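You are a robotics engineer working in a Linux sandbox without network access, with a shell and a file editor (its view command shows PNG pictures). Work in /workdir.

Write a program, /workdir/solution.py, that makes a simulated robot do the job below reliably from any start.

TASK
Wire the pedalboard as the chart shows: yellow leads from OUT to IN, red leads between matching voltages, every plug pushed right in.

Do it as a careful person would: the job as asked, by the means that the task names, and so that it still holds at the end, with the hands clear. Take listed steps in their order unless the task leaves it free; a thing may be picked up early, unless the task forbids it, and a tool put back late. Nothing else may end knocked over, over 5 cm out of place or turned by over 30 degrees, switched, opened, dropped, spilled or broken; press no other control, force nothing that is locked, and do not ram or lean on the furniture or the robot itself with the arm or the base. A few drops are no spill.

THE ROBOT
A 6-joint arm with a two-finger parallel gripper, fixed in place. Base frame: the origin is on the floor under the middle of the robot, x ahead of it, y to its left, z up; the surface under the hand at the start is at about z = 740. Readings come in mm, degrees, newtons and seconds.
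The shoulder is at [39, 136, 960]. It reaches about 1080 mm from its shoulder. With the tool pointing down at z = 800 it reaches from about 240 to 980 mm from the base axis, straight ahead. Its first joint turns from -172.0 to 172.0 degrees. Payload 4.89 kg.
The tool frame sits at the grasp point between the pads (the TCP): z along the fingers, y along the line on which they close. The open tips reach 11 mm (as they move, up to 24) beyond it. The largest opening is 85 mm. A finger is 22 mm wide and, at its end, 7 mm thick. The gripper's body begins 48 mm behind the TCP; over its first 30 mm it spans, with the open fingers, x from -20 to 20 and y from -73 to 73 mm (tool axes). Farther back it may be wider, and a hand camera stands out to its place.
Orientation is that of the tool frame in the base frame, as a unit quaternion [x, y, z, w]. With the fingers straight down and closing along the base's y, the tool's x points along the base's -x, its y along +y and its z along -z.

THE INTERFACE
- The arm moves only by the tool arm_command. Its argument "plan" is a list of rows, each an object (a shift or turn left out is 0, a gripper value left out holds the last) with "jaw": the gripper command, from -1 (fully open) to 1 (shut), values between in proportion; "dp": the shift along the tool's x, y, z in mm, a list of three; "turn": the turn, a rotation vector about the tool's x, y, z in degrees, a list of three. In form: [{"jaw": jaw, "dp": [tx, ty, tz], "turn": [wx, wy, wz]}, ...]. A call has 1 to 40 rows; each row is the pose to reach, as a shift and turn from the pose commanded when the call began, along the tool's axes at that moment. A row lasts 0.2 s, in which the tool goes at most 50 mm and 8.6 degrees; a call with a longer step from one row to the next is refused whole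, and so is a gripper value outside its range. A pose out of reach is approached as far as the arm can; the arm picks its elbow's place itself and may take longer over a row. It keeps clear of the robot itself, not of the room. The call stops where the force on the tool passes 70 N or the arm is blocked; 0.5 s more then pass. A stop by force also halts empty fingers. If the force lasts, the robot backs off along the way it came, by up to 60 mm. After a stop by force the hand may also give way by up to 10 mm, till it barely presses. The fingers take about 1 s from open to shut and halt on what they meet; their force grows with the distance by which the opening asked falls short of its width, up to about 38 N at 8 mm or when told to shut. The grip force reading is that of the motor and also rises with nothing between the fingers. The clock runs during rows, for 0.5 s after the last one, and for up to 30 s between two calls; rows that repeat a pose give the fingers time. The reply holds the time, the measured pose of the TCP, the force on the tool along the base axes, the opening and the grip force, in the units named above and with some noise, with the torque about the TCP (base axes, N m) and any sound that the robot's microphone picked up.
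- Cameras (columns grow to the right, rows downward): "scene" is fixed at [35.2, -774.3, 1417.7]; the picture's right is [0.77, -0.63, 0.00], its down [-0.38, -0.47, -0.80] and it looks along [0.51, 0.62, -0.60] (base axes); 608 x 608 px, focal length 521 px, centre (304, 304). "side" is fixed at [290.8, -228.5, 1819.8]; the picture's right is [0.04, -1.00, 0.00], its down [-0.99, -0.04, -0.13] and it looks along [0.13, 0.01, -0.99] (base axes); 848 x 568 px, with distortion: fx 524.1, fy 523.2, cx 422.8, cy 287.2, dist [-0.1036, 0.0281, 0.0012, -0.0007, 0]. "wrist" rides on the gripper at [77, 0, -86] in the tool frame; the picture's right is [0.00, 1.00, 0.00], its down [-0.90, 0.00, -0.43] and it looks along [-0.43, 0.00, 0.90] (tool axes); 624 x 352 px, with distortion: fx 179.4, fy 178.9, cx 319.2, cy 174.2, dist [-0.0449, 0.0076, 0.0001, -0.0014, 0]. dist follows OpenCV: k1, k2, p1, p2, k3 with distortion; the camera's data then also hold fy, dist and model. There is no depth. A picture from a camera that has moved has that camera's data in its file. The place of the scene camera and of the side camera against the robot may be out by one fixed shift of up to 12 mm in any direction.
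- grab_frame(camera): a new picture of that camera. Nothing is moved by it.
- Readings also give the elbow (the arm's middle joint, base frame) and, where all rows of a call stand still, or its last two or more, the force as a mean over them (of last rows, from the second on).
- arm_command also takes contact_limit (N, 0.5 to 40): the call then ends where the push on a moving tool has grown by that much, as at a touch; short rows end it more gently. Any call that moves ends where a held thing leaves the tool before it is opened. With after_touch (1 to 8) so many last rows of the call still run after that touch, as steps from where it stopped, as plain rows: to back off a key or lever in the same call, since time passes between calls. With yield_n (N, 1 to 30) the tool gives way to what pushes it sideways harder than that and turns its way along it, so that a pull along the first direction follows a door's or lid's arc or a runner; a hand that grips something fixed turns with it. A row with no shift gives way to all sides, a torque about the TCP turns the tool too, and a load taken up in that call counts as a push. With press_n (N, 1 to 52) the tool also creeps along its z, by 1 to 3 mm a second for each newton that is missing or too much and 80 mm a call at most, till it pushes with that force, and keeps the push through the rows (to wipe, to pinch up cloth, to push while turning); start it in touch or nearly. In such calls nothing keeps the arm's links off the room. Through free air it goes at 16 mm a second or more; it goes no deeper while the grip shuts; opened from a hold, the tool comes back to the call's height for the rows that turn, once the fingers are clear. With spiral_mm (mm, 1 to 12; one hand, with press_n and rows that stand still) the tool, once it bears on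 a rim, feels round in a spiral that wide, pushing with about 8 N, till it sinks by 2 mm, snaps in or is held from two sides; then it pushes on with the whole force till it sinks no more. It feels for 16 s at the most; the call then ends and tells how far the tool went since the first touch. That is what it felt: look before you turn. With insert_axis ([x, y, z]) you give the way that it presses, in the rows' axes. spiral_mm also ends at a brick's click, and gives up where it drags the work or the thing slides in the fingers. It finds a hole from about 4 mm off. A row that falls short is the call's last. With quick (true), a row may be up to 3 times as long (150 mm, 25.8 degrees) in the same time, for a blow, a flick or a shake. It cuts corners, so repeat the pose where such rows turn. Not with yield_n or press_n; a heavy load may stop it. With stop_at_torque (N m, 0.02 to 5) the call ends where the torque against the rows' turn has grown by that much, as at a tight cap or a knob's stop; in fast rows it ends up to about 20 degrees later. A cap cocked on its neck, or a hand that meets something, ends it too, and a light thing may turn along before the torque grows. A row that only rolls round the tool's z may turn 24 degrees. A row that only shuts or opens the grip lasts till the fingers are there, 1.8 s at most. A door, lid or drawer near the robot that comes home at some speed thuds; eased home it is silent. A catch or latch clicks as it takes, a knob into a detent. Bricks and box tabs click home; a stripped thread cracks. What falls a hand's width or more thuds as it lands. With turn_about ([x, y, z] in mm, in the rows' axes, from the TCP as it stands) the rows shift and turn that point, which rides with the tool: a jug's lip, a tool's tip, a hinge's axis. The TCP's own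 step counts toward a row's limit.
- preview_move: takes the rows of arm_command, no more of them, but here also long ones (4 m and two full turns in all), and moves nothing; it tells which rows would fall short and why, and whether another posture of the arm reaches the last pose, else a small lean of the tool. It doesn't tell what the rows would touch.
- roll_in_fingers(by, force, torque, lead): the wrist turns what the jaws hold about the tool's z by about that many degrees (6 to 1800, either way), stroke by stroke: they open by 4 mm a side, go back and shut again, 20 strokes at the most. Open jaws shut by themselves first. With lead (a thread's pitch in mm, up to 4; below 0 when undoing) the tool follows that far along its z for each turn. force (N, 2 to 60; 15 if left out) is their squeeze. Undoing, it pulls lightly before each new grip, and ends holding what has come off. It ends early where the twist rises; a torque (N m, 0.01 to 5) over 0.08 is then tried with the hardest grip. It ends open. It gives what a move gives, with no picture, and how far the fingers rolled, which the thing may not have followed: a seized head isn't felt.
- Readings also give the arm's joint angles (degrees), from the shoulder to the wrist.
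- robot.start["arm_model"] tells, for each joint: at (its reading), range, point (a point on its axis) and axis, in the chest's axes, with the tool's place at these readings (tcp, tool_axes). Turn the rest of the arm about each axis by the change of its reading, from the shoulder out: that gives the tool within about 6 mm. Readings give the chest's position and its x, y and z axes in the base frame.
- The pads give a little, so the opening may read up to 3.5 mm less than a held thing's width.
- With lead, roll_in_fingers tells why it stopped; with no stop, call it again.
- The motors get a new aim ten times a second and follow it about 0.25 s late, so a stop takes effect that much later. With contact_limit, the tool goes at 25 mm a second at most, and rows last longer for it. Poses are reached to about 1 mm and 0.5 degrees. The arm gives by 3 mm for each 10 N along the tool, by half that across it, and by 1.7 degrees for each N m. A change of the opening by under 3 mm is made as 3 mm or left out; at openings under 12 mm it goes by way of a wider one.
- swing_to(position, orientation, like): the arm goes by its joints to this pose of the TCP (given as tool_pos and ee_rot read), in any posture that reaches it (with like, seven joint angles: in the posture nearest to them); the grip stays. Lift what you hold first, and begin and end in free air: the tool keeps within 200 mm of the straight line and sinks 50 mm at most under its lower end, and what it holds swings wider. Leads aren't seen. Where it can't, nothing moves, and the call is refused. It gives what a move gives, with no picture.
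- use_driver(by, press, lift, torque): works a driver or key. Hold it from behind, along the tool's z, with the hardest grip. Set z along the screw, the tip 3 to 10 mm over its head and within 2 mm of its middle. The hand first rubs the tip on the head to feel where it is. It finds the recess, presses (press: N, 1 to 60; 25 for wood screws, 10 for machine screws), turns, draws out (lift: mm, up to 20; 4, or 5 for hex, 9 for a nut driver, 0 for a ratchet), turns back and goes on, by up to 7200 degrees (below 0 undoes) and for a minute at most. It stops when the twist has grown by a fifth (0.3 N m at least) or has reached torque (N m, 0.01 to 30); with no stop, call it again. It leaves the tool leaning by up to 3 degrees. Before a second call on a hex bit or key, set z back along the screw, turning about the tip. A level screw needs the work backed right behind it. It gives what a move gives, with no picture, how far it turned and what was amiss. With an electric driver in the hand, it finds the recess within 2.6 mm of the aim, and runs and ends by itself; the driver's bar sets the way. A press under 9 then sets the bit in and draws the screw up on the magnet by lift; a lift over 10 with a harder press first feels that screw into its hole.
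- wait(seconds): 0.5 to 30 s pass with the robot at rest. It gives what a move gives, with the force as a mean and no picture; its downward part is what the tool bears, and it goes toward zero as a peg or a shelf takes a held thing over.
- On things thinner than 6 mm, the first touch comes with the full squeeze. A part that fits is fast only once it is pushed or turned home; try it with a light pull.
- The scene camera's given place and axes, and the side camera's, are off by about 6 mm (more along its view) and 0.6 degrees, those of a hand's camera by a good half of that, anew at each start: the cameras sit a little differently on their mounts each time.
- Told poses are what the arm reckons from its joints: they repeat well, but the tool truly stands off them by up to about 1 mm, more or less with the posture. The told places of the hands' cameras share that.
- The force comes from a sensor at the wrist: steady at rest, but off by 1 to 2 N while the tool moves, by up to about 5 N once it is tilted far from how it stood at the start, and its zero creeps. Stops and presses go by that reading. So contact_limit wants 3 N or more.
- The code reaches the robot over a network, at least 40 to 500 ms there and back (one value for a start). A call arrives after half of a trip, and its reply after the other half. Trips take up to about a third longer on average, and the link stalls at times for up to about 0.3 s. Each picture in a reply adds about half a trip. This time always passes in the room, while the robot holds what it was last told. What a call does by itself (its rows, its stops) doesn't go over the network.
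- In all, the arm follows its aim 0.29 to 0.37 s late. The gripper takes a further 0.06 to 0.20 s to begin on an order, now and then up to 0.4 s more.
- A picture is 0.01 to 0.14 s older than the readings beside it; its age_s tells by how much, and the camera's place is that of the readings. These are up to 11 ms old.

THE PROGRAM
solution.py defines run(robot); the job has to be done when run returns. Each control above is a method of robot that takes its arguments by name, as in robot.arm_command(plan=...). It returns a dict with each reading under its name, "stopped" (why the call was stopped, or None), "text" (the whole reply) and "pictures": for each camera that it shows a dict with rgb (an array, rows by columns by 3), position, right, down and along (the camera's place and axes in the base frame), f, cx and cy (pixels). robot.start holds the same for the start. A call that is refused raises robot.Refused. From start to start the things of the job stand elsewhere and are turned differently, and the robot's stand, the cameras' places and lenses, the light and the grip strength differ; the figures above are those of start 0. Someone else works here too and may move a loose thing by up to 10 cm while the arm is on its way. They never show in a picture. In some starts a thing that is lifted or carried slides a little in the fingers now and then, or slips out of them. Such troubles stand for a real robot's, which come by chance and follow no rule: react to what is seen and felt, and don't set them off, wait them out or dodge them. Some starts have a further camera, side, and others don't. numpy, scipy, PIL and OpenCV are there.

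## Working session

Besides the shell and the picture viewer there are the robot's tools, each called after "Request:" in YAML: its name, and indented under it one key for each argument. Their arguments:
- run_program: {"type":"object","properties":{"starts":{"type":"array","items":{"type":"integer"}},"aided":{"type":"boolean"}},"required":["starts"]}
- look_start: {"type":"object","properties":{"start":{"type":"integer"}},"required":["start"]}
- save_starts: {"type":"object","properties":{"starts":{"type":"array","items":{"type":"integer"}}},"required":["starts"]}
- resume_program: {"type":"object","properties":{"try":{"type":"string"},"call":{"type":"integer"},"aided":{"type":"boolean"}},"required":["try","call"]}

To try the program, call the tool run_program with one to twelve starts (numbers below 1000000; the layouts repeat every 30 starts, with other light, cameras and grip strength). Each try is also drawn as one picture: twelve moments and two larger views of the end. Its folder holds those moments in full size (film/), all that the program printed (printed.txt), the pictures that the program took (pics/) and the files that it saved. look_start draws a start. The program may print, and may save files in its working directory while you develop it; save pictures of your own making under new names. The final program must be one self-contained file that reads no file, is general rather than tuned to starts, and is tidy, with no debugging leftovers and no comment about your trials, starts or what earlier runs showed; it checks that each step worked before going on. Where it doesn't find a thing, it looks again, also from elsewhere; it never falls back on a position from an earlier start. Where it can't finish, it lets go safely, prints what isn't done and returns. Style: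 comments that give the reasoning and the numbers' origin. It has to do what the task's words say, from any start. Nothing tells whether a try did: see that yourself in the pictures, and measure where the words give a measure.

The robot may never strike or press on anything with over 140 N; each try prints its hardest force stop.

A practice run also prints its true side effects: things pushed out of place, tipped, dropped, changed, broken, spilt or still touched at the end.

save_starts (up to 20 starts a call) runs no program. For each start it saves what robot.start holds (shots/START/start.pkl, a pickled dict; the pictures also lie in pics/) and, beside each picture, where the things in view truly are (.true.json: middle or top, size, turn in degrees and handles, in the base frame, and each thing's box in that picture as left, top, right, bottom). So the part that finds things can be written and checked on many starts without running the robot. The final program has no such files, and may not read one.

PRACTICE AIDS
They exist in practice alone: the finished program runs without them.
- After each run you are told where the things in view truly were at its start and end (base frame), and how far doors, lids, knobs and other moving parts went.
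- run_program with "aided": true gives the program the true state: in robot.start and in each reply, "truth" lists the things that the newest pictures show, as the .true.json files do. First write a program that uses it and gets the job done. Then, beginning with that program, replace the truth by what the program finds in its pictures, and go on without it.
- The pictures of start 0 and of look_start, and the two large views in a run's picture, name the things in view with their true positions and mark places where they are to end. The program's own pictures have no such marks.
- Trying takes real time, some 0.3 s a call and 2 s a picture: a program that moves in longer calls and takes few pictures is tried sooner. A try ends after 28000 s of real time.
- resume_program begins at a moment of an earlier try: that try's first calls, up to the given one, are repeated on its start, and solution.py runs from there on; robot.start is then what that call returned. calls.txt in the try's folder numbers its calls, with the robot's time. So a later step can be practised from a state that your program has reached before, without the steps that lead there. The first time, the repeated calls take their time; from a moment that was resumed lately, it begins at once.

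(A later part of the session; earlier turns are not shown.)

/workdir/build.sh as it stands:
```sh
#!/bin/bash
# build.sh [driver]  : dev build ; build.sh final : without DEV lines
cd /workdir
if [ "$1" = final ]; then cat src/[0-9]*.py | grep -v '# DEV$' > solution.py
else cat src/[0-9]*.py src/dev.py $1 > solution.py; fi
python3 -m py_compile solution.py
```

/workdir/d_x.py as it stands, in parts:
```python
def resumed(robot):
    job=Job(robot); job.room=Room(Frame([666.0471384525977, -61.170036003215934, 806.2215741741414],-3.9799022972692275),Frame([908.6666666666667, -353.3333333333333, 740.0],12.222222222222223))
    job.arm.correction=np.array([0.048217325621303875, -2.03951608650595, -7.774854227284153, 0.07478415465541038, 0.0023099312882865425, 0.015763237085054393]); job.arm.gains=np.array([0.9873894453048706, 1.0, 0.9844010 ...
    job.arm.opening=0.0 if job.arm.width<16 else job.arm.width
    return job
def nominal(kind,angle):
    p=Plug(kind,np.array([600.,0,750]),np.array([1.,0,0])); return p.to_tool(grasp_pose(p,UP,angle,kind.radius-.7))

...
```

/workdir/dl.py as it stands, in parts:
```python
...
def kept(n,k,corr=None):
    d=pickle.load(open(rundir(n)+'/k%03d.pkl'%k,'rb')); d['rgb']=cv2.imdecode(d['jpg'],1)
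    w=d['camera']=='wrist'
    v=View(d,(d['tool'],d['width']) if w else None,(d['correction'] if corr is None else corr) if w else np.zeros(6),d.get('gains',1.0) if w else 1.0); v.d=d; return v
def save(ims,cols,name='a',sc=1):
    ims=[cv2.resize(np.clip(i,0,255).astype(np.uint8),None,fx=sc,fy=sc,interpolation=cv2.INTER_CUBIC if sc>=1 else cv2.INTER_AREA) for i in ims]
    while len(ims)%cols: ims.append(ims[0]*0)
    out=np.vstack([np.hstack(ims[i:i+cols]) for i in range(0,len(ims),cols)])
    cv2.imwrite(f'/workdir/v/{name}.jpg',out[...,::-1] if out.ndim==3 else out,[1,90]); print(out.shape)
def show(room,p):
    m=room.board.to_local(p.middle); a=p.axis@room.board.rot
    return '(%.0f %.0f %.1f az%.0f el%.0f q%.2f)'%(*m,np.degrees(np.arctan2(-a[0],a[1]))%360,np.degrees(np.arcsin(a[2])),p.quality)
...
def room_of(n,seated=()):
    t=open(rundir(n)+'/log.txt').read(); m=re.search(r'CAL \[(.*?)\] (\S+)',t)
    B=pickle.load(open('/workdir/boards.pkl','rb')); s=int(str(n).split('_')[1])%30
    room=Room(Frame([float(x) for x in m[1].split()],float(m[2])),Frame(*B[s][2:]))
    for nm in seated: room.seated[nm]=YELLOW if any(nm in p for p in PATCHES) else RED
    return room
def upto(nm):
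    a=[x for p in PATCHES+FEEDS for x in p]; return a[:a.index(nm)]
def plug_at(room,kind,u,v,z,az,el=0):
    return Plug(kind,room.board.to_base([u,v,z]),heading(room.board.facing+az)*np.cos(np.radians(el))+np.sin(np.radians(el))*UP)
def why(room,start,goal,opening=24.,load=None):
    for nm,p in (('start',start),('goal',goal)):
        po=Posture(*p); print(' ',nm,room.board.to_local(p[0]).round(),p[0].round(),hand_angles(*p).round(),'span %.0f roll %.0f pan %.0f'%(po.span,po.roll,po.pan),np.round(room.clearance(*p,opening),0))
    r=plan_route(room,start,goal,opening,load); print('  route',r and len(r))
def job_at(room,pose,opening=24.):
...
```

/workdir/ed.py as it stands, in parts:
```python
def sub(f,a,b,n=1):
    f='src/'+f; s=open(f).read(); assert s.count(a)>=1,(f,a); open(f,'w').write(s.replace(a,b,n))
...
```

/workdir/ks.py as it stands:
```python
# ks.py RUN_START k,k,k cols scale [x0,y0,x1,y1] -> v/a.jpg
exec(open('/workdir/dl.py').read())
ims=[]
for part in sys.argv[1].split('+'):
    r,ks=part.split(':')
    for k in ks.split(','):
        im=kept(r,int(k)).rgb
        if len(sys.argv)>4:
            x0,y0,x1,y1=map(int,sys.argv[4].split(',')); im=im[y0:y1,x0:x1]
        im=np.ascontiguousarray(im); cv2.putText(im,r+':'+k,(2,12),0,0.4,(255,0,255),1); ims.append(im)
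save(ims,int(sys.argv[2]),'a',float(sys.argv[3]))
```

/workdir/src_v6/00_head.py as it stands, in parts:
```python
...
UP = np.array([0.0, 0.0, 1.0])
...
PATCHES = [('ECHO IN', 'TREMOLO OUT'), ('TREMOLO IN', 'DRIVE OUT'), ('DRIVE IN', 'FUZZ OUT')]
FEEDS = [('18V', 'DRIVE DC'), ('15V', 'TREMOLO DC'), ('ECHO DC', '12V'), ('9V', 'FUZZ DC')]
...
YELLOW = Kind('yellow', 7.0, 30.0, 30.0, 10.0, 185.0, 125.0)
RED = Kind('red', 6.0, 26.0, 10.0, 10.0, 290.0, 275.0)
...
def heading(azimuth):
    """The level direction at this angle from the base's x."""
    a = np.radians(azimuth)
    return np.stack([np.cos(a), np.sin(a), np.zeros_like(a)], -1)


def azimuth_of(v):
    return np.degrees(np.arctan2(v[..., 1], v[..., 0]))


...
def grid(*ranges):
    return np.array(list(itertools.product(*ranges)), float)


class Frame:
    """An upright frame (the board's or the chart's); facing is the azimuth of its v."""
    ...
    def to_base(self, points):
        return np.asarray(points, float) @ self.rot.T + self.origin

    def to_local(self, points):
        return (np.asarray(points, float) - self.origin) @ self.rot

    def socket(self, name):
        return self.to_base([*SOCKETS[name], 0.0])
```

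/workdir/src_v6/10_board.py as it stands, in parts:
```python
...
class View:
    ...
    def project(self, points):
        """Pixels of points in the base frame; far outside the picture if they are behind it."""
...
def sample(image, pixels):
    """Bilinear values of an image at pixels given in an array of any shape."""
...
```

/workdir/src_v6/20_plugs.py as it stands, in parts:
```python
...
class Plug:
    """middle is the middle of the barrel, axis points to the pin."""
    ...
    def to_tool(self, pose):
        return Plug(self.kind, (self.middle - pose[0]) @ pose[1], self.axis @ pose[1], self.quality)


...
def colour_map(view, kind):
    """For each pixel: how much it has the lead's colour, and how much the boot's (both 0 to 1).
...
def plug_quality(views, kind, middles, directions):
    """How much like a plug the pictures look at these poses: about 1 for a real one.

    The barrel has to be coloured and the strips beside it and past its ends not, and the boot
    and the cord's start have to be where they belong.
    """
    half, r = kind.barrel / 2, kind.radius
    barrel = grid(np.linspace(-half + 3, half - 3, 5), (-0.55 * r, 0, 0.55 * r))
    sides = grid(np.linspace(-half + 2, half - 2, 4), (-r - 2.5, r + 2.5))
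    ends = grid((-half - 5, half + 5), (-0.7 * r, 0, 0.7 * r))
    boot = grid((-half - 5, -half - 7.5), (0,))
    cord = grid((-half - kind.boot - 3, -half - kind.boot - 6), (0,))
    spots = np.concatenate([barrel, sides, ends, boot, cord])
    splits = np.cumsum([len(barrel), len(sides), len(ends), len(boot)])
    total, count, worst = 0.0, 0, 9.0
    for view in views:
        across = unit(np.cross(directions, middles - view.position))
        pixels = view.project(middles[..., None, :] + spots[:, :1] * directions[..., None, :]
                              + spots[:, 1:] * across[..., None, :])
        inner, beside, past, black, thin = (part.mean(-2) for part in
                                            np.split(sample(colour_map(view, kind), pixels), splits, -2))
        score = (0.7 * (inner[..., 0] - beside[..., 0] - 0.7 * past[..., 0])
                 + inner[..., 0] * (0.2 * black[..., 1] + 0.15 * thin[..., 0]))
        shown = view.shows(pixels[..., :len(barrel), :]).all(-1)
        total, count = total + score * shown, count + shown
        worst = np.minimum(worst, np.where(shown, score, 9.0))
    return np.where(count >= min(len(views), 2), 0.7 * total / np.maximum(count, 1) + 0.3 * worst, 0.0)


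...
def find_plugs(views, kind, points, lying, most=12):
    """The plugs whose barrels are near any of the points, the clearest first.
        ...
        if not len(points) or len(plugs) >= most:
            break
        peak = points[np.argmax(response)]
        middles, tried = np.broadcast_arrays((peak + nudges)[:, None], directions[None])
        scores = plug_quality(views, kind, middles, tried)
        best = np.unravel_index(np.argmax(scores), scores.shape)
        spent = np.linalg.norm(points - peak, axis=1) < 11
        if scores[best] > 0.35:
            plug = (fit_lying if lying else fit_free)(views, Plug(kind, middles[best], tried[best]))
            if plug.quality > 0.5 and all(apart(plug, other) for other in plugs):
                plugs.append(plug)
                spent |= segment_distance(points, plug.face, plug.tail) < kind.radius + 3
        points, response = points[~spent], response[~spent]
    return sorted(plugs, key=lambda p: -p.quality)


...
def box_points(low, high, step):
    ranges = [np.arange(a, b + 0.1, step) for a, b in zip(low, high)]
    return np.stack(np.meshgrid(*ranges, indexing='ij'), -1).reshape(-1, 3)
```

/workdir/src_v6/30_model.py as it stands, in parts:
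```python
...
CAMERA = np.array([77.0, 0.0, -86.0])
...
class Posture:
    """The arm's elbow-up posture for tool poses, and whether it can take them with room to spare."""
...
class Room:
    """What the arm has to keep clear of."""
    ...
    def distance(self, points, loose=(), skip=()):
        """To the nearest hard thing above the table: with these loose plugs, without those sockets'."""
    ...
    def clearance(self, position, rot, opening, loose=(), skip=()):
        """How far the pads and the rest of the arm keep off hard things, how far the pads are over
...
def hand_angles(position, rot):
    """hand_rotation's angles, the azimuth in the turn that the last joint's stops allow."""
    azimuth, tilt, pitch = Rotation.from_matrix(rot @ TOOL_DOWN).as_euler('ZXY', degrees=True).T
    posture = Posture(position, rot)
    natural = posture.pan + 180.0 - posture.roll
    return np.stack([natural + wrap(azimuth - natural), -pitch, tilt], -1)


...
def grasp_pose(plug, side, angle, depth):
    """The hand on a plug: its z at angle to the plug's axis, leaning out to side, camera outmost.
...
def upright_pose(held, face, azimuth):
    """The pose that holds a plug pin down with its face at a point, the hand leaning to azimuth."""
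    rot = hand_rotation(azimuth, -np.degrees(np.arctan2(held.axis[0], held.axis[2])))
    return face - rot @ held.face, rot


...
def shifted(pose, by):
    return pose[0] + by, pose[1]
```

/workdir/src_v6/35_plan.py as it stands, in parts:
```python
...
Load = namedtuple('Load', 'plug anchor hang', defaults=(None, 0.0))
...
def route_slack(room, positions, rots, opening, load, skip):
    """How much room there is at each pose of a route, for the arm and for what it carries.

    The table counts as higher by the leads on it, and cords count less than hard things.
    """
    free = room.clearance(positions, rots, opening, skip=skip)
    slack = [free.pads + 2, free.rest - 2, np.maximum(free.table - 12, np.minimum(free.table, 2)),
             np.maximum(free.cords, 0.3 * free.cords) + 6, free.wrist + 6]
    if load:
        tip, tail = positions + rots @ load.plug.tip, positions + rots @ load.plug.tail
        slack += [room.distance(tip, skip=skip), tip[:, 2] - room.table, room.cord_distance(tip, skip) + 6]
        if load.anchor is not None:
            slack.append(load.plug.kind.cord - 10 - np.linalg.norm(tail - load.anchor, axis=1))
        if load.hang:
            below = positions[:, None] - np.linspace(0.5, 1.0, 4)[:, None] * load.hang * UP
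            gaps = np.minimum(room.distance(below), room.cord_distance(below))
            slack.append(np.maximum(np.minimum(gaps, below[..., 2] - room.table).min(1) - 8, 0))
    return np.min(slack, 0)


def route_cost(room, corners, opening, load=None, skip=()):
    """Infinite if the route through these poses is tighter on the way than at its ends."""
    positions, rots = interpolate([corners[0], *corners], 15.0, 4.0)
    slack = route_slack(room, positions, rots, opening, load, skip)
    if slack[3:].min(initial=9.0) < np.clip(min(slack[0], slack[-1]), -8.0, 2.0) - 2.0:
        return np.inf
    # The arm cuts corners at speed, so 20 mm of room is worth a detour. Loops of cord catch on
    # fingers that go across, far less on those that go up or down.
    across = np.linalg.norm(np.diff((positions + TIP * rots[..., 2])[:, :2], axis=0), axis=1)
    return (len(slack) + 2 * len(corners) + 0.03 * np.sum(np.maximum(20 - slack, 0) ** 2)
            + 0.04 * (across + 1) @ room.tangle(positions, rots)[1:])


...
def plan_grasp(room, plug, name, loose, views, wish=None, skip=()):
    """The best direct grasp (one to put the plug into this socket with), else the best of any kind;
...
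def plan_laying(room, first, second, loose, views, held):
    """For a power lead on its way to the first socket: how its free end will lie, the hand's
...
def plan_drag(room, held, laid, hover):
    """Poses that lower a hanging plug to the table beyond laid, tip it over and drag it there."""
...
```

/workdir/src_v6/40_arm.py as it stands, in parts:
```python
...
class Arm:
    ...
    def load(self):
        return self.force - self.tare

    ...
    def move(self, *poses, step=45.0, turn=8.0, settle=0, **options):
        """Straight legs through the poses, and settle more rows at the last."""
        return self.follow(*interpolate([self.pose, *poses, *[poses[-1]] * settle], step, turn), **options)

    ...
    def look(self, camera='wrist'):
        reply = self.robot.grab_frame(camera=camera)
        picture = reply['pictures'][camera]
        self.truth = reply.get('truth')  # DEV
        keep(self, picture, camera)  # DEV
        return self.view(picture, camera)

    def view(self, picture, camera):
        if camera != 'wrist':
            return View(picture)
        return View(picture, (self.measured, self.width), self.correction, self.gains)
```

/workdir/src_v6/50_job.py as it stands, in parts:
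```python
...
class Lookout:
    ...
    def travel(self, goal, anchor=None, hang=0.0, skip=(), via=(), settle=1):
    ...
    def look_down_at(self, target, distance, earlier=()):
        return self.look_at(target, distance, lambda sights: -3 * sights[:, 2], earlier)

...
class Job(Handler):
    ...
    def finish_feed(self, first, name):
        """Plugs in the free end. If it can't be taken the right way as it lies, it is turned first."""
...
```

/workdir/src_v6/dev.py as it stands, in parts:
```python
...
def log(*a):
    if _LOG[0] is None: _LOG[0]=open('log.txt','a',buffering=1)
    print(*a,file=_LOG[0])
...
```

View /workdir/v/a.jpg

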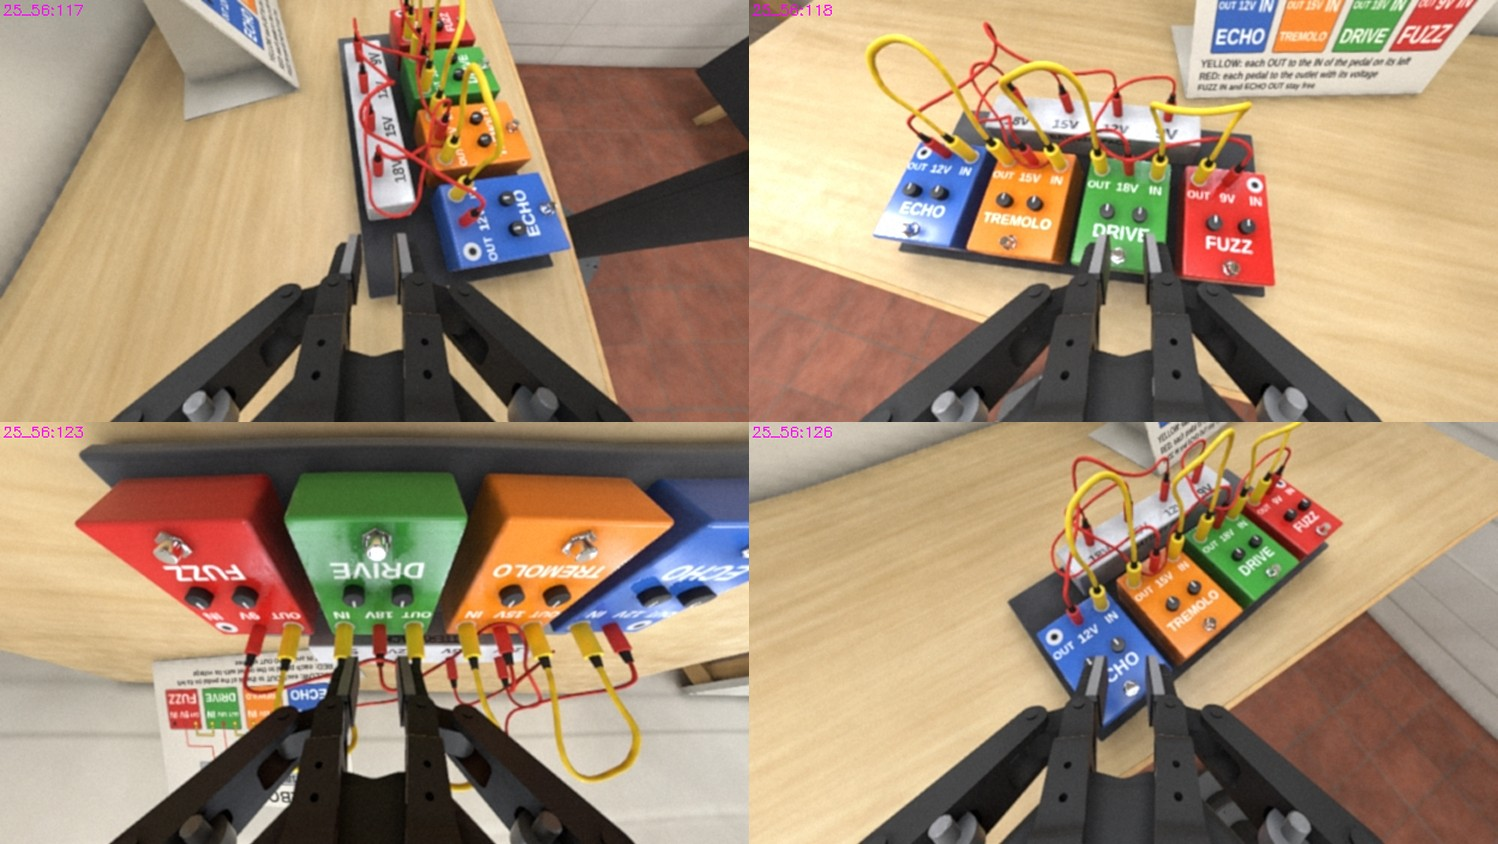

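```bash
cd /workdir; cat mkres.py; cat dl.py | head -60; grep -n -E "^ *[0-9]+.* (69[0-9]|70[0-3])\.[0-9]" runs/025_start81/calls.txt | cut -c1-110 | head -20; head -3 runs/025_start81/calls.txt | cut -c1-200; ls runs/025_start81/pics | head -5
```

```text
# mkres.py RUN_START : prelude for resumed drivers (board, camera, chart from the run's first pictures)
exec(open('/workdir/dl.py').read())
r=sys.argv[1]; s=int(r.split('_')[1])%30
o,f,co,cf=pickle.load(open('boards.pkl','rb'))[s]
V=[kept(r,k) for k in (1,2,3,4)]; b,corr,n,e=calibrate(V,Frame(o,f)); g=white_balance(V,b)
print(f'''
def resumed(robot):
    job=Job(robot); job.room=Room(Frame({b.origin.tolist()},{b.facing}),Frame({co.tolist()},{cf}))
    job.arm.correction=np.array({corr.tolist()}); job.arm.gains=np.array({g.tolist()},np.float32)
    job.arm.opening=0.0 if job.arm.width<16 else job.arm.width
    return job
def nominal(kind,angle):
    p=Plug(kind,np.array([600.,0,750]),np.array([1.,0,0])); return p.to_tool(grasp_pose(p,UP,angle,kind.radius-.7))
''')
import glob,pickle,sys
exec(''.join(open(f).read() for f in sorted(glob.glob('/workdir/src/[0-9]*.py'))))
def log(*a): print(*a)
def rundir(n):
    n=str(n).split('_'); return glob.glob('/workdir/runs/%03d_start%s'%(int(n[0]),n[1] if len(n)>1 else '*'))[0]
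def kept(n,k,corr=None):
    d=pickle.load(open(rundir(n)+'/k%03d.pkl'%k,'rb')); d['rgb']=cv2.imdecode(d['jpg'],1)
    w=d['camera']=='wrist'
    v=View(d,(d['tool'],d['width']) if w else None,(d['correction'] if corr is None else corr) if w else np.zeros(6),d.get('gains',1.0) if w else 1.0); v.d=d; return v
def save(ims,cols,name='a',sc=1):
    ims=[cv2.resize(np.clip(i,0,255).astype(np.uint8),None,fx=sc,fy=sc,interpolation=cv2.INTER_CUBIC if sc>=1 else cv2.INTER_AREA) for i in ims]
    while len(ims)%cols: ims.append(ims[0]*0)
    out=np.vstack([np.hstack(ims[i:i+cols]) for i in range(0,len(ims),cols)])
    cv2.imwrite(f'/workdir/v/{name}.jpg',out[...,::-1] if out.ndim==3 else out,[1,90]); print(out.shape)
def show(room,p):
    m=room.board.to_local(p.middle); a=p.axis@room.board.rot
    return '(%.0f %.0f %.1f az%.0f el%.0f q%.2f)'%(*m,np.degrees(np.arctan2(-a[0],a[1]))%360,np.degrees(np.arcsin(a[2])),p.quality)
import re
def room_of(n,seated=()):
    t=open(rundir(n)+'/log.txt').read(); m=re.search(r'CAL \[(.*?)\] (\S+)',t)
    B=pickle.load(open('/workdir/boards.pkl','rb')); s=int(str(n).split('_')[1])%30
    room=Room(Frame([float(x) for x in m[1].split()],float(m[2])),Frame(*B[s][2:]))
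    for nm in seated: room.seated[nm]=YELLOW if any(nm in p for p in PATCHES) else RED
    return room
def upto(nm):
    a=[x for p in PATCHES+FEEDS for x in p]; return a[:a.index(nm)]
def plug_at(room,kind,u,v,z,az,el=0):
    return Plug(kind,room.board.to_base([u,v,z]),heading(room.board.facing+az)*np.cos(np.radians(el))+np.sin(np.radians(el))*UP)
def why(room,start,goal,opening=24.,load=None):
    for nm,p in (('start',start),('goal',goal)):
        po=Posture(*p); print(' ',nm,room.board.to_local(p[0]).round(),p[0].round(),hand_angles(*p).round(),'span %.0f roll %.0f pan %.0f'%(po.span,po.roll,po.pan),np.round(room.clearance(*p,opening),0))
    r=plan_route(room,start,goal,opening,load); print('  route',r and len(r))
def job_at(room,pose,opening=24.):
    class A: pass
    j=Job.__new__(Job); j.room=room; j.arm=A(); j.arm.opening=opening; j.arm.pose=pose; j.arm.resync=lambda:None; j.arm.look=lambda:None; j.held=None; j.loose=[]; j.scans=[]
    j.move=lambda *a,**k:None
    j.slow=0
    def follow(p,r,**o):
        j.slow+=len(p)*bool(o); j.arm.pose=(p[-1],r[-1]); return True
    j.arm.follow=follow; j.arm.width=13.; j.put=None
    return j
true_miss=lambda *a:''
379:379 692.9 s arm_command
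380:380 693.0 s grab_frame
381:381 694.5 s arm_command
382:382 695.6 s arm_command
383:383 696.9 s arm_command
384:384 698.0 s arm_command
385:385 699.7 s arm_command
386:386 701.0 s arm_command
387:387 701.1 s grab_frame
388:388 702.3 s arm_command
1 3.4 s arm_command
2 3.5 s grab_frame
3 6.4 s arm_command
000_scene.json
000_scene.png
000_side.json
000_side.png
000_wrist.json
```

```bash
cd /workdir; python3 mkres.py 25_81 > pre81.py; cp pre81.py d_x.py; cat >> d_x.py <<'E'
def run(robot):
    job=resumed(robot); arm=job.arm; room=job.room; b=room.board
    for p in PATCHES+FEEDS[:3]:
        for n in p: room.seated[n]=YELLOW if p in PATCHES else RED
    arm.look('scene'); arm.look('side')
    lean,pitch,_=hand_angles(*arm.pose); held=nominal(RED,-pitch); log('lean',lean-b.facing,pitch)
    laid=Plug(RED,b.to_base([277,228,-59.5]),heading(b.facing+309))
    hover=upright_pose(held,b.socket('9V')+(14-8.4)*UP,lean)
    way=plan_drag(room,held,laid,hover)
    for p in way: log(b.to_local(p[0]).round(),hand_angles(*p).round())
    for pose in way[-2::-1]:
        ok=arm.move(shifted(pose,20*UP),step=20.,contact_limit=8.); log(ok); arm.look(); arm.look('side')
        if not ok: break
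E
./build.sh d_x.py
```

```text
(no output)
```

Request:
resume_program:
  try: "025_start81"
  call: 388

```text
start 81: the program crashed; ended at 703 s after 2 calls; force stops 0; side effects: wk power lead2 is still touched; picture: runs/026_start81/film.png
truly, at the start (base frame, mm): yellow patch lead middle [538.0, -431.0, 744.0]; yellow patch plug middle [482.0, -369.0, 747.0], turned 47.0 degrees; yellow patch plug middle [520.0, -350.0, 747.0], turned -170.0 degrees; yellow patch lead middle [632.0, -438.0, 744.0]; yellow patch plug middle [581.0, -373.0, 747.0], turned 43.0 degrees; yellow patch plug middle [620.0, -356.0, 747.0], turned -174.0 degrees; yellow patch lead middle [721.0, -440.0, 744.0]; yellow patch plug middle [703.0, -359.0, 747.0], turned 18.0 degrees; yellow patch plug middle [745.0, -360.0, 747.0], turned 161.0 degrees; red power lead middle [444.0, 370.0, 742.0]; red power plug middle [442.0, 274.0, 746.0], turned 23.0 degrees; red power plug middle [483.0, 282.0, 746.0], turned 178.0 degrees; red power lead middle [540.0, 352.0, 742.0]; red power plug middle [520.0, 258.0, 746.0], turned 13.0 degrees; red power plug middle [562.0, 258.0, 746.0], turned 167.0 degrees; red power lead middle [615.0, 364.0, 742.0]
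truly, at the end (base frame, mm): yellow patch lead middle [584.0, -52.0, 891.0]; yellow patch plug middle [577.0, -73.0, 811.0], turned -15.0 degrees; yellow patch plug middle [584.0, -27.0, 811.0], turned -19.0 degrees; yellow patch lead middle [568.0, -156.0, 891.0]; yellow patch plug middle [561.0, -177.0, 811.0], turned -17.0 degrees; yellow patch plug middle [568.0, -132.0, 811.0], turned -19.0 degrees; yellow patch lead middle [584.0, 43.0, 873.0]; yellow patch plug middle [594.0, 32.0, 813.0], turned 2.0 degrees; yellow patch plug middle [600.0, 76.0, 811.0], turned -1.0 degrees; red power lead middle [668.0, -250.0, 788.0]; red power plug middle [756.0, -370.0, 746.0], turned -149.0 degrees; red power plug middle [643.0, -151.0, 820.0], turned 89.0 degrees; red power lead middle [632.0, 8.0, 900.0]; red power plug middle [652.0, -90.0, 820.0], turned -135.0 degrees; red power plug middle [605.0, 105.0, 820.0], turned -174.0 degrees; red power lead middle [652.0, 30.0, 842.0]
Traceback (most recent call last):
  File "solution.py", line 2138, in run
    for p in way: log(b.to_local(p[0]).round(),hand_angles(*p).round())
             ^^^
TypeError: 'NoneType' object is not iterable
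```

```bash
cd /workdir; cat runs/026_start81/log.txt; python3 - <<'E'
exec(open('dl.py').read())
a=kept('26_81',1); b=kept('26_81',2)
t=np.array([642.,-60,880])
ims=[]
for v,r in ((a,85),(b,100)):
    x,y=v.project(t).astype(int); ims.append(cv2.resize(v.rgb[y-r:y+r,x-r:x+r],(750,750),interpolation=cv2.INTER_CUBIC))
save(ims,2)
E
grep -n -A28 "STANDING TREMOLO OUT\|STANDING ECHO IN" runs/025_start81/log.txt | grep -E "STANDING|snap|PRESS|FELT" | head -12 | cut -c1-150
```

```text
   k001 scene
   k002 side
lean 98.81230832540982 -37.28016123697688
(750, 1500, 3)
45:STANDING ECHO IN 0 -21.125 0.1 1.0 
63:STANDING TREMOLO OUT 0 -10.375 -0.5 0.87 
66-PRESS 7.7
73-   t75 (4.2/0.0) 3r  p [595.2, 31.5, 864.1] F [-1.5, 2.9, 15.4] w 7.7 e5.2/0.43 ['heard: snap']
76-FELT 2.5
80:STANDING TREMOLO OUT 0 -2.125 -0.9 0.78 
84:STANDING ECHO IN 0 -20.125 -0.2 0.99 
101-   t95 (2.4/0.0) 3r  p [588.6, 78.2, 835.8] F [1.2, 1.8, 12.0] w 14.1 e5.1/0.49 ['heard: snap']
109:STANDING ECHO IN 0 0.375 0.4 0.95 
```

View /workdir/v/a.jpg

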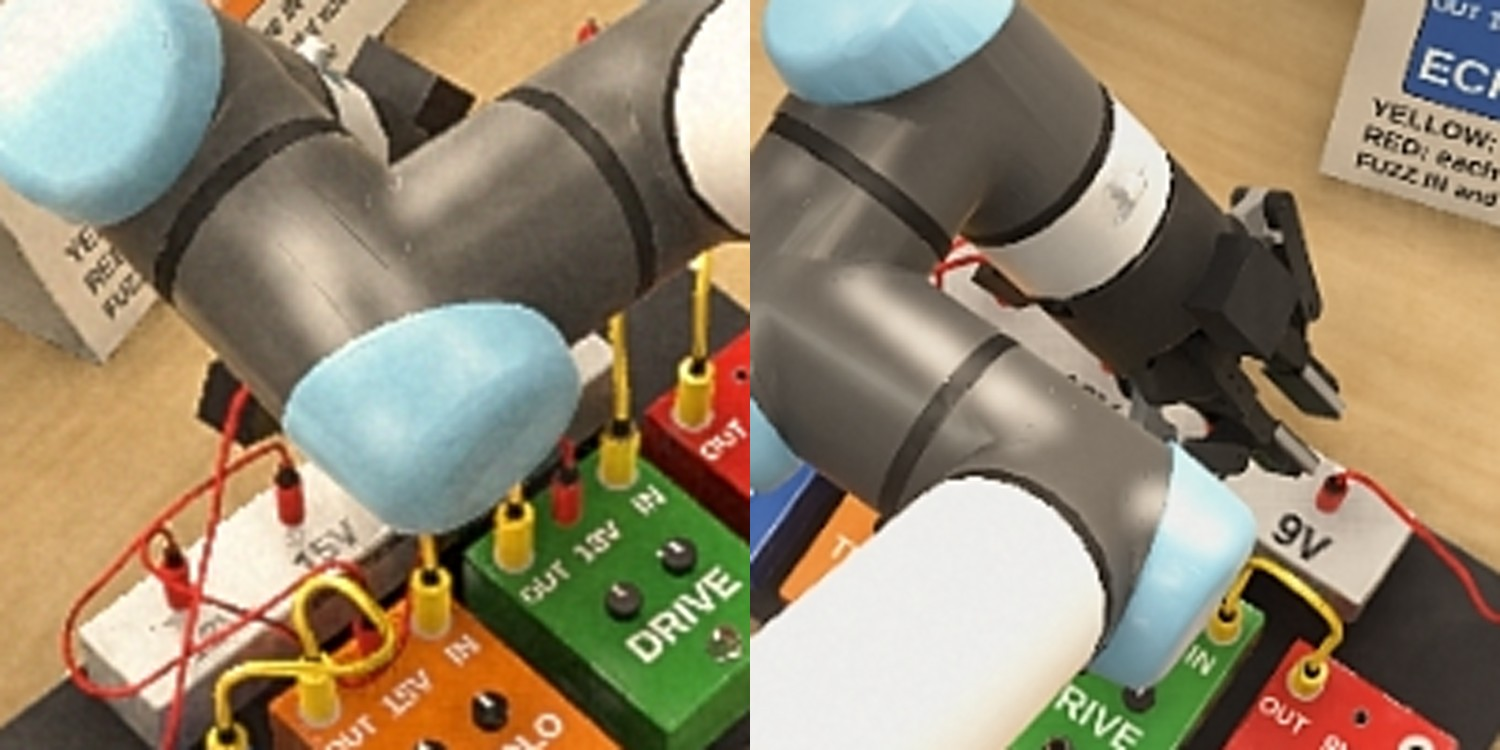

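```bash
cd /workdir; cp pre81.py d_x.py; cat >> d_x.py <<'E'
def run(robot):
    job=resumed(robot); arm=job.arm; room=job.room; b=room.board
    lean,pitch,_=hand_angles(*arm.pose); held=nominal(RED,-pitch)
    laid=Plug(RED,b.to_base([277,228,-59.5]),heading(b.facing+309))
    hover=upright_pose(held,b.socket('9V')+(14-8.4)*UP,lean)
    touch = laid.tip + 25 * laid.axis
    tipped, end = touch + (RED.hang - 40) * UP - 15 * laid.axis, hover[0] + 12 * UP
    for p in [end+20*UP,0.15*tipped+0.85*end+20*UP,0.3*tipped+0.7*end+20*UP,0.3*tipped+0.7*end+150*UP]:
        ok=arm.move((p,hover[1]),step=20.,contact_limit=8.); log(ok,b.to_local(p).round()); arm.look()
        if not ok: break
    print(arm.force)
E
./build.sh d_x.py
```

```text
(no output)
```

Request:
resume_program:
  try: "025_start81"
  call: 388

```text
start 81: the program ran to its end; ended at 716 s after 8 calls; force stops 0; side effects: none; picture: runs/027_start81/film.png
truly, at the start (base frame, mm): yellow patch lead middle [538.0, -431.0, 744.0]; yellow patch plug middle [482.0, -369.0, 747.0], turned 47.0 degrees; yellow patch plug middle [520.0, -350.0, 747.0], turned -170.0 degrees; yellow patch lead middle [632.0, -438.0, 744.0]; yellow patch plug middle [581.0, -373.0, 747.0], turned 43.0 degrees; yellow patch plug middle [620.0, -356.0, 747.0], turned -174.0 degrees; yellow patch lead middle [721.0, -440.0, 744.0]; yellow patch plug middle [703.0, -359.0, 747.0], turned 18.0 degrees; yellow patch plug middle [745.0, -360.0, 747.0], turned 161.0 degrees; red power lead middle [444.0, 370.0, 742.0]; red power plug middle [442.0, 274.0, 746.0], turned 23.0 degrees; red power plug middle [483.0, 282.0, 746.0], turned 178.0 degrees; red power lead middle [540.0, 352.0, 742.0]; red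 power plug middle [520.0, 258.0, 746.0], turned 13.0 degrees; red power plug middle [562.0, 258.0, 746.0], turned 167.0 degrees; red power lead middle [615.0, 364.0, 742.0]
truly, at the end (base frame, mm): yellow patch lead middle [584.0, -52.0, 891.0]; yellow patch plug middle [577.0, -73.0, 811.0], turned -15.0 degrees; yellow patch plug middle [584.0, -27.0, 811.0], turned -19.0 degrees; yellow patch lead middle [568.0, -156.0, 891.0]; yellow patch plug middle [561.0, -177.0, 811.0], turned -17.0 degrees; yellow patch plug middle [568.0, -132.0, 811.0], turned -19.0 degrees; yellow patch lead middle [584.0, 43.0, 873.0]; yellow patch plug middle [594.0, 32.0, 813.0], turned 2.0 degrees; yellow patch plug middle [600.0, 76.0, 811.0], turned -1.0 degrees; red power lead middle [668.0, -250.0, 788.0]; red power plug middle [756.0, -370.0, 746.0], turned -149.0 degrees; red power plug middle [643.0, -151.0, 820.0], turned 89.0 degrees; red power lead middle [640.0, 10.0, 886.0]; red power plug middle [652.0, -90.0, 820.0], turned -135.0 degrees; red power plug middle [605.0, 105.0, 820.0], turned -174.0 degrees; red power lead middle [652.0, 30.0, 842.0]
[0.5 1.3 0.6]
```

```bash
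cd /workdir; cat runs/027_start81/log.txt | cut -c1-130; python3 ks.py 27_81:1,2,3,4 2 1.0
```

```text
   t704 (14.1/0.0) 2r {'contact_limit': 8.0} p [644.7, -132.2, 874.7] F [0.4, 1.3, 1.4] w 20.5 e3.5/1.18 
True [72. 74. 66.]
   k001 wrist
   t707 (9.8/0.0) 3r {'contact_limit': 8.0} p [665.0, -170.9, 893.2] F [0.7, 1.3, 1.2] w 20.5 e2.5/1.18 
True [107. 100.  86.]
   k002 wrist
   t710 (1.9/0.0) 3r {'contact_limit': 8.0} p [685.3, -209.5, 911.9] F [0.2, 1.8, 0.9] w 20.5 e1.7/1.18 
True [141. 127. 105.]
   k003 wrist
   t716 (4.6/0.0) 7r {'contact_limit': 8.0} p [684.7, -211.8, 1042.4] F [0.5, 1.3, 0.6] w 20.5 e2.3/1.18 
True [141. 127. 235.]
   k004 wrist
(704, 1248, 3)
```

View /workdir/v/a.jpg

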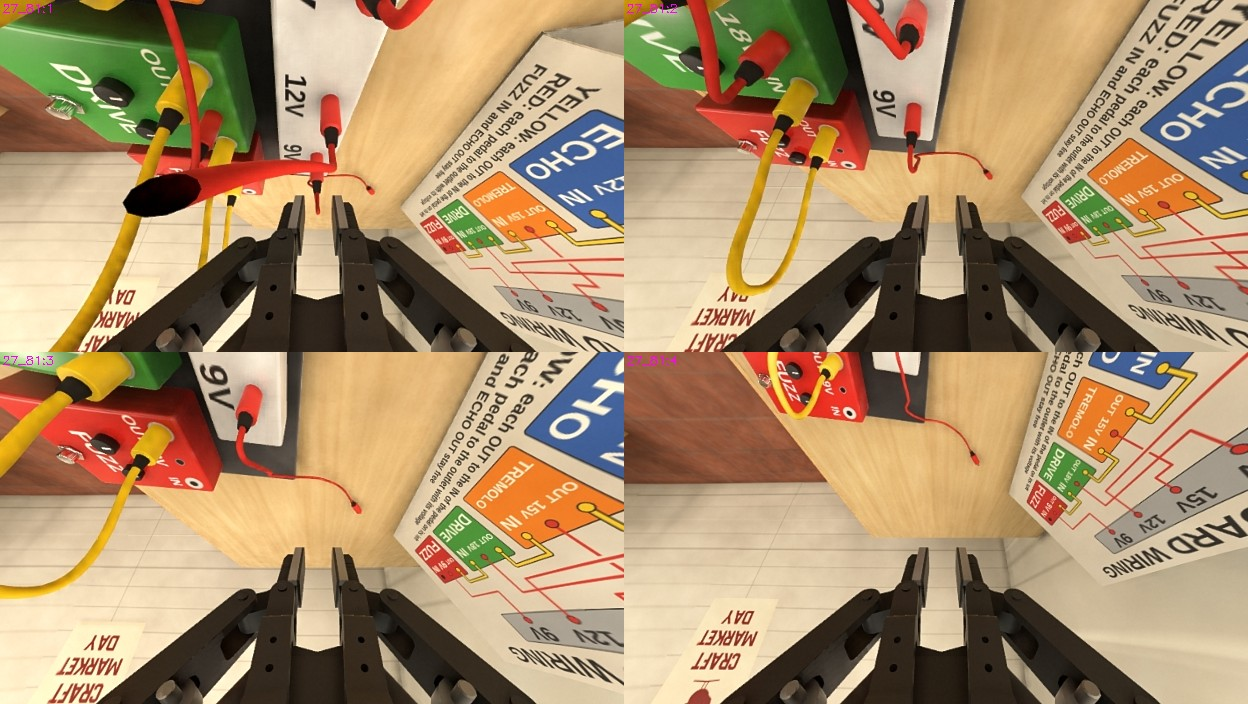

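```bash
cd /workdir; cat > t36.py <<'E'
exec(open('dl.py').read())
room=room_of('25_58',upto('12V')); v=kept('25_58',96)
p=plug_at(room,RED,-356,137,-59.5,65)
g=plan_grasp(room,p,'12V',[],[]); print(g.score,g.direct,np.degrees(np.arccos(p.axis@g.pose[1][:,2])))
start=v.d['tool']; goal=shifted(g.pose,g.approach)
why(room,start,goal)
print(Posture(*g.pose).span)
for dz in (0,20,50,100): 
    po=Posture(*shifted(goal,dz*UP)); print(dz,po.span,po.roll,po.possible,np.round(room.clearance(*shifted(goal,dz*UP),24.)))
v=kept('25_58',95); why(room,v.d['tool'],goal)
v=kept('25_58',94); why(room,v.d['tool'],goal)
E
python3 t36.py
```

```text
2.544737524435412 True 47.99999999999999
  start [-360.  127.   16.] [826. 319. 822.] [150. -45.  -0.] span 642 roll 43 pan 23 [136.  72.  58. 167. 109.]
  goal [-343.  131.    5.] [830. 302. 811.] [64. 42.  0.] span 611 roll 126 pan 2 [130.  48.  47.  55. -17.]
  route None
612.9546259033209
0 610.6875667681815 126.01602661471279 True [130.  48.  47.  55. -17.]
20 610.7355287175454 126.01602661471279 True [139.  67.  67.  68.  -0.]
50 612.0341157050694 126.01602661471279 True [157.  96.  97.  90.  27.]
100 617.4400484002723 126.01602661471279 True [190. 146. 147. 116.  76.]
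  start [-308.  134.   78.] [832. 266. 883.] [105.  15.  -0.] span 722 roll 80 pan 5 [136. 148. 118. 147. 153.]
  goal [-343.  131.    5.] [830. 302. 811.] [64. 42.  0.] span 611 roll 126 pan 2 [130.  48.  47.  55. -17.]
  route None
  start [-157.   -6.   58.] [689. 120. 864.] [187. -36.   0.] span 400 roll -9 pan -4 [  5.  23. 100.  -6. 174.]
  goal [-343.  131.    5.] [830. 302. 811.] [64. 42.  0.] span 611 roll 126 pan 2 [130.  48.  47.  55. -17.]
  route None
```

```bash
cd /workdir; cat t29.py; cat t15.py | head -50; cat ed.py; grep -n "route_slack" src/*.py
```

```text
# offline: feeds feasibility incl. turning
exec(open('dl.py').read())
import time
B=pickle.load(open('boards.pkl','rb'))
def nominal(kind,angle):
    p=Plug(kind,np.array([600.,0,750]),np.array([1.,0,0])); return p.to_tool(grasp_pose(p,UP,angle,kind.radius-.7))
for s in range(int(sys.argv[1]),30,2):
    o,f,co,cf=B[s]; o=o.copy(); o[2]=805.5; room=Room(Frame(o,f),Frame(co,cf)); b=room.board; out=[]
    for p in PATCHES:
        for n in p: room.seated[n]=YELLOW
    for first,second in FEEDS:
        t=time.time()
        plan=plan_laying(room,first,second,[],[],nominal(RED,42)); room.seated[first]=RED
        if not plan: out.append('NOLAY |'); room.seated[second]=RED; continue
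        laid=plan[0]; txt='L%d'%((azimuth_of(laid.axis)-f)%360); tt=time.time()-t
        anchor=room.plug_in(first,RED).tail
        for it in range(3):
            if it==0: laid=laid.moved(-3*laid.axis)
            g=plan_grasp(room,laid,second,[],[])
            if not g: txt+=' NOGRASP'; break
            held=laid.to_tool(g.pose)
            lean=g.direct and plan_lean(room,held,second,azimuth_of(b.socket(second)-anchor),75)
            r=lean and plan_carry(room,shifted(g.pose,60*UP-15*laid.axis),upright_pose(held,b.socket(second)+14*UP,lean[1]),Load(held,anchor))
            if r:
                txt+=' a%d w%d'%(90-hand_angles(*g.pose)[1]+.5,room.clearance(*g.pose,24.).wrist); break
            way=plan_turning(room,first,second,[],[],held,shifted(g.pose,30*UP))
            if not way: txt+=' NOTURN(%s)'%g.direct; break
            laid=held.to_base(way[-1]); txt+=' T%s%s'%('d' if g.direct else '',show(room,laid)[:-10])
        out.append(txt+' %.0fs|'%tt); room.seated[second]=RED
    print(s,' '.join(out),flush=True)
# offline: random lying plugs: view -> across -> grasp -> carry
exec(open('dl.py').read())
import time
B=pickle.load(open('boards.pkl','rb')); rng=np.random.default_rng(int(sys.argv[1])); bad={}
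class V: pass
for it in range(int(sys.argv[2])):
    s=rng.integers(30); o,f,co,cf=B[s]; o=o.copy(); o[2]=805.5; room=Room(Frame(o,f),Frame(co,cf)); b=room.board
    kind=RED if rng.random()<.65 else YELLOW; pair=(FEEDS if kind is RED else PATCHES)[rng.integers(4 if kind is RED else 3)]
    for nm in upto(pair[0]): room.seated[nm]=YELLOW if any(nm in p for p in PATCHES) else RED
    side=-1 if kind is RED else 1
    p=plug_at(room,kind,side*rng.uniform(250,400),rng.uniform(-170,260 if kind is RED else 110),kind.radius-65.5,(270 if kind is RED else 90)+rng.uniform(-35,35))
    if room.distance(p.middle[None])[0]<60: continue
    j=job_at(room,(b.to_base([0,-60,200]),hand_rotation(180.,0.)),work_opening(kind))
    def move(*poses,**k): j.arm.pose=poses[-1]
    j.move=move
    def look():
        v=V(); v.position=j.arm.pose[0]+j.arm.pose[1]@CAMERA; return v
    j.arm.look=look; st='down'
    try:
        v=j.look_down_at(p.middle,240.); st='across'; j.look_across(p,v); st='grasp'
        g=plan_grasp(room,p,pair[0],[],[])
        if not g: raise Setback('nograsp')
        j.travel(shifted(g.pose,g.approach)); j.arm.pose=g.pose; j.held=p.to_tool(g.pose); j.arm.opening=0
        if not g.direct:
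            st='fetch'; way=plan_put_down(room,j.held,pair[0],g.pose[0],[],[]); j.carry_lead(way[0],1)
        elif kind is YELLOW:
            st='carry'; j.carry_lead(upright_pose(j.held,(b.socket(pair[0])+b.socket(pair[1]))/2+145*UP,j.lean_at(pair[0],f+180)),1)
        else:
            st='lay'; plan=plan_laying(room,*pair,[],[],j.held)
            if not plan: raise Setback('nolay')
            way=plan[2]
            st='carry'; j.carry_lead(way[0],1)
        bad['ok']=bad.get('ok',0)+1
    except Setback as e:
        print(s,pair[0],st,e,show(room,p),'r%.0f'%np.linalg.norm((p.middle-SHOULDER)[:2]), '' if st in('down','across') or not g else hand_angles(*g.pose).round(),flush=True)
print(bad)
def sub(f,a,b,n=1):
    f='src/'+f; s=open(f).read(); assert s.count(a)>=1,(f,a); open(f,'w').write(s.replace(a,b,n))
def between(f,a,b,new):
    f='src/'+f; s=open(f).read(); i=s.index(a); j=s.index(b,i) if b else len(s); open(f,'w').write(s[:i]+new+s[j:])
H,B,P,M,L,A,J='00_head.py','10_board.py','20_plugs.py','30_model.py','35_plan.py','40_arm.py','50_job.py'
src/35_plan.py:19:def route_slack(room, positions, rots, opening, load, skip):
src/35_plan.py:42:    slack = route_slack(room, positions, rots, opening, load, skip)
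src/35_plan.py:125:    slack = route_slack(room, *poses, opening, None, ())
src/35_plan.py:226:        if route_slack(room, *interpolate([way[0], *way], 15.0), work_opening(kind), None, ()).min() > 0:
src/35_plan.py:293:        slack = route_slack(room, *interpolate([way[0], *way], 15.0, 4.0), 12.0, Load(held), ())
```

```bash
cd /workdir; python3 - <<'E'
from ed import *
sub(L,'''    """How much room there is at each pose of a route, for the arm and for what it carries.

    The table counts''','''    """How much room there is at each pose of a route: a row for each part of the arm and its load.

    The table counts''')
sub(L,"    return np.min(slack, 0)\n\n\ndef route_cost","    return np.array(slack)\n\n\ndef route_cost")
sub(L,'''    if slack[3:].min(initial=9.0) < np.clip(min(slack[0], slack[-1]), -8.0, 2.0) - 2.0:
        return np.inf
''','''    at_ends = slack[:, [0, -1]].min(1, keepdims=True)
    if (slack[:, 3:] < np.clip(np.minimum(at_ends, max(at_ends.min(), -4.0)), -30.0, 2.0) - 2.0).any():
        return np.inf
    slack = slack.min(0)
''')
sub(L,"    slack = route_slack(room, *poses, opening, None, ())\n","    slack = route_slack(room, *poses, opening, None, ()).min(0)\n")
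sub(L,"15.0, 4.0), 12.0, Load(held), ())\n","15.0, 4.0), 12.0, Load(held), ()).min(0)\n")
E
cat > t37.py <<'E'
# offline: finish_feed with scattered free ends
exec(open('dl.py').read())
import time
def log(*a): pass
B=pickle.load(open('boards.pkl','rb')); rng=np.random.default_rng(int(sys.argv[1])+int(sys.argv[2]))
def nominal(kind,angle):
    p=Plug(kind,np.array([600.,0,750]),np.array([1.,0,0])); return p.to_tool(grasp_pose(p,UP,angle,kind.radius-.7))
class V: pass
def clutter(views,points): return np.zeros(points.shape[:-1])
tot={}
for s in range(int(sys.argv[1]),30,2):
    o,f,co,cf=B[s]; o=o.copy(); o[2]=805.5; room=Room(Frame(o,f),Frame(co,cf)); b=room.board; out=[]
    for p in PATCHES:
        for n in p: room.seated[n]=YELLOW
    for first,second in FEEDS:
        plan=plan_laying(room,first,second,[],[],nominal(RED,36)); room.seated[first]=RED
        if not plan: out.append(first+' NOLAY'); room.seated[second]=RED; continue
        for it in range(2):
            az=azimuth_of(plan[0].axis)+rng.uniform(-13,13)
            P=[Plug(RED,np.append((b.socket(first)+rng.uniform(215,262)*heading(az))[:2],room.table+6),heading(az+rng.uniform(-10,10)))]
            if room.distance(np.array([P[0].tip,P[0].tail])).min()<3: continue
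            p0=P[0]
            j=job_at(room,shifted(plan[2][-2],60*UP),24.); j.free_ends={}; st=['']
            def look():
                v=V(); v.position=j.arm.pose[0]+j.arm.pose[1]@CAMERA; return v
            def move(*poses,**k): j.arm.pose=j.arm.measured=poses[-1]
            def ffe(*a):
                st[0]+='v'
                if j.free_ends: P[0]=j.free_ends[first]
                return P[0],[j.look_down_at(P[0].middle,240.)]
            def shut(plug,g,skip):
                if np.linalg.norm(g.pose[0]+g.approach-j.arm.pose[0])>10: j.travel(shifted(g.pose,g.approach))
                st[0]+='g'; move(g.pose); j.held=plug.to_tool(g.pose)
            def let_go(): j.held=None; st[0]+='T'; move(shifted(j.arm.pose,30*UP-25*j.arm.pose[1][:,2]))
            j.arm.look=look; j.move=move; j.find_free_end=ffe; j.refit=lambda v,p,r:p; j.shut_on=shut; j.lead_along=lambda *a:None; j.ease_to=move; j.let_go=let_go
            try: j.finish_feed(first,second); k=st[0]
            except Setback as e: k='fail'; out.append('%s %s %s %s'%(second,st[0],e,show(room,p0)))
            tot[k]=tot.get(k,0)+1
        room.seated[second]=RED
    if out: print(s,' | '.join(out),flush=True)
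print(tot)
E
python3 t36.py | grep route; (python3 t37.py 0 10 > o0.txt 2>&1 & python3 t37.py 1 10 > o1.txt 2>&1; wait); cat o0.txt o1.txt
```

```text
  route 2
  route 1
  route 2
{'vg': 112, 'vgTvg': 8}
21 TREMOLO DC v no room to take the plug (-79 308 -59.5 az20 el0 q1.00)
{'vg': 115, 'vgTvg': 4, 'fail': 1}
```

```bash
cd /workdir; python3 - <<'E'
from ed import *
sub(P,'''    The barrel has to be coloured and the strips beside it and past its ends not, and the boot
    and the cord's start have to be where they belong.
''','''    The barrel has to be coloured and the strips beside it and past its ends not, and the boot
    and the cord's start have to be where they belong. On one side it may touch another plug.
''')
sub(P,"    sides = grid(np.linspace(-half + 2, half - 2, 4), (-r - 2.5, r + 2.5))\n","    left, right = (grid(np.linspace(-half + 2, half - 2, 4), (aside,)) for aside in (-r - 2.5, r + 2.5))\n")
sub(P,'''    spots = np.concatenate([barrel, sides, ends, boot, cord])
    splits = np.cumsum([len(barrel), len(sides), len(ends), len(boot)])
''','''    parts = [barrel, left, right, ends, boot, cord]
    spots, splits = np.concatenate(parts), np.cumsum([len(part) for part in parts[:-1]])
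''')
sub(P,'''        inner, beside, past, black, thin = (part.mean(-2) for part in
                                            np.split(sample(colour_map(view, kind), pixels), splits, -2))
        score = (0.7 * (inner[..., 0] - beside[..., 0] - 0.7 * past[..., 0])
''','''        inner, *sides, past, black, thin = (part.mean(-2) for part in
                                            np.split(sample(colour_map(view, kind), pixels), splits, -2))
        beside = 0.75 * np.minimum(*sides) + 0.25 * np.maximum(*sides)
        score = (0.7 * (inner[..., 0] - beside[..., 0] - 0.7 * past[..., 0])
''')
sub(P,'''            plug = (fit_lying if lying else fit_free)(views, Plug(kind, middles[best], tried[best]))
''','''            rough = Plug(kind, middles[best], tried[best], scores[best])
            plug = (fit_lying if lying else fit_free)(views, rough)
            if plug.quality < rough.quality - 0.04:     # its outline has run into a neighbour's
                plug = rough
''')
E
cat > t38.py <<'E'
exec(open('dl.py').read())
ims=[]
for r,k,u,v in (('25_95',107,-210,125),('25_95',108,-210,125),('25_95',81,-210,125),('25_95',87,-210,125),('25_95',117,-210,125),('25_104',88,-320,-115),('25_104',89,-320,-115),('25_104',91,-320,-115),('25_104',95,-320,-115),('25_60',97,-328,42),('25_60',98,-328,42),('25_104',92,-320,-115)):
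    room=room_of(r); view=kept(r,k); b=room.board
    pts=b.to_base(box_points((u-40,v-40,-59.5),(u+40,v+40,-59.5),2.5)); pts=pts[room.distance(pts)>3]
    P=find_plugs([view],RED,pts,True); print(r,k,[show(room,p) for p in P])
    c=view.project(b.to_base([u,v,-59.5])); R=32*view.focal[0]/np.linalg.norm(b.to_base([u,v,-59.5])-view.position)*1.4; S=150/R
    M=np.array([[S,0,150-S*c[0]],[0,S,150-S*c[1]]]); im=cv2.warpAffine(np.clip(view.rgb,0,255).astype(np.uint8),M,(300,300),flags=cv2.INTER_CUBIC)
    for p in P:
        a,t=(tuple(((view.project(x)-c)*S+150).astype(int)) for x in (p.face,p.tail)); cv2.line(im,a,t,(0,255,0),1); cv2.circle(im,a,3,(0,255,255),1)
    ims.append(im)
save(ims,4)
E
python3 t38.py
```

```text
25_95 107 ['(-209 120 -59.5 az308 el0 q0.79)', '(-205 130 -59.5 az18 el0 q0.56)']
25_95 108 []
25_95 81 ['(-215 131 -59.5 az298 el0 q0.78)', '(-204 130 -59.5 az208 el0 q0.70)', '(-219 122 -59.5 az38 el0 q0.63)']
25_95 87 ['(-218 119 -59.5 az38 el0 q0.65)', '(-206 128 -59.5 az18 el0 q0.62)']
25_95 117 ['(-218 119 -59.5 az28 el0 q0.63)', '(-207 130 -59.5 az28 el0 q0.59)']
25_104 88 ['(-320 -123 -59.5 az257 el0 q0.91)', '(-321 -109 -59.5 az275 el0 q0.83)', '(-356 -112 -59.5 az77 el0 q0.53)']
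25_104 89 ['(-318 -123 -59.5 az257 el0 q0.93)', '(-319 -108 -59.5 az267 el0 q0.88)', '(-353 -110 -59.5 az77 el0 q0.56)']
25_104 91 ['(-321 -109 -59.5 az272 el0 q0.95)']
25_104 95 ['(-320 -122 -59.5 az257 el0 q0.95)', '(-321 -108 -59.5 az267 el0 q0.86)', '(-358 -110 -59.5 az97 el0 q0.51)']
25_60 97 ['(-309 78 -59.5 az264 el0 q1.03)', '(-317 37 -59.5 az280 el0 q0.97)', '(-336 44 -59.5 az103 el0 q0.75)']
25_60 98 ['(-308 79 -59.5 az265 el0 q1.05)', '(-339 45 -59.5 az110 el0 q0.91)', '(-317 37 -59.5 az280 el0 q0.77)', '(-310 45 -59.5 az180 el0 q0.58)']
25_104 92 ['(-320 -108 -59.5 az271 el0 q0.93)']
(900, 1200, 3)
```

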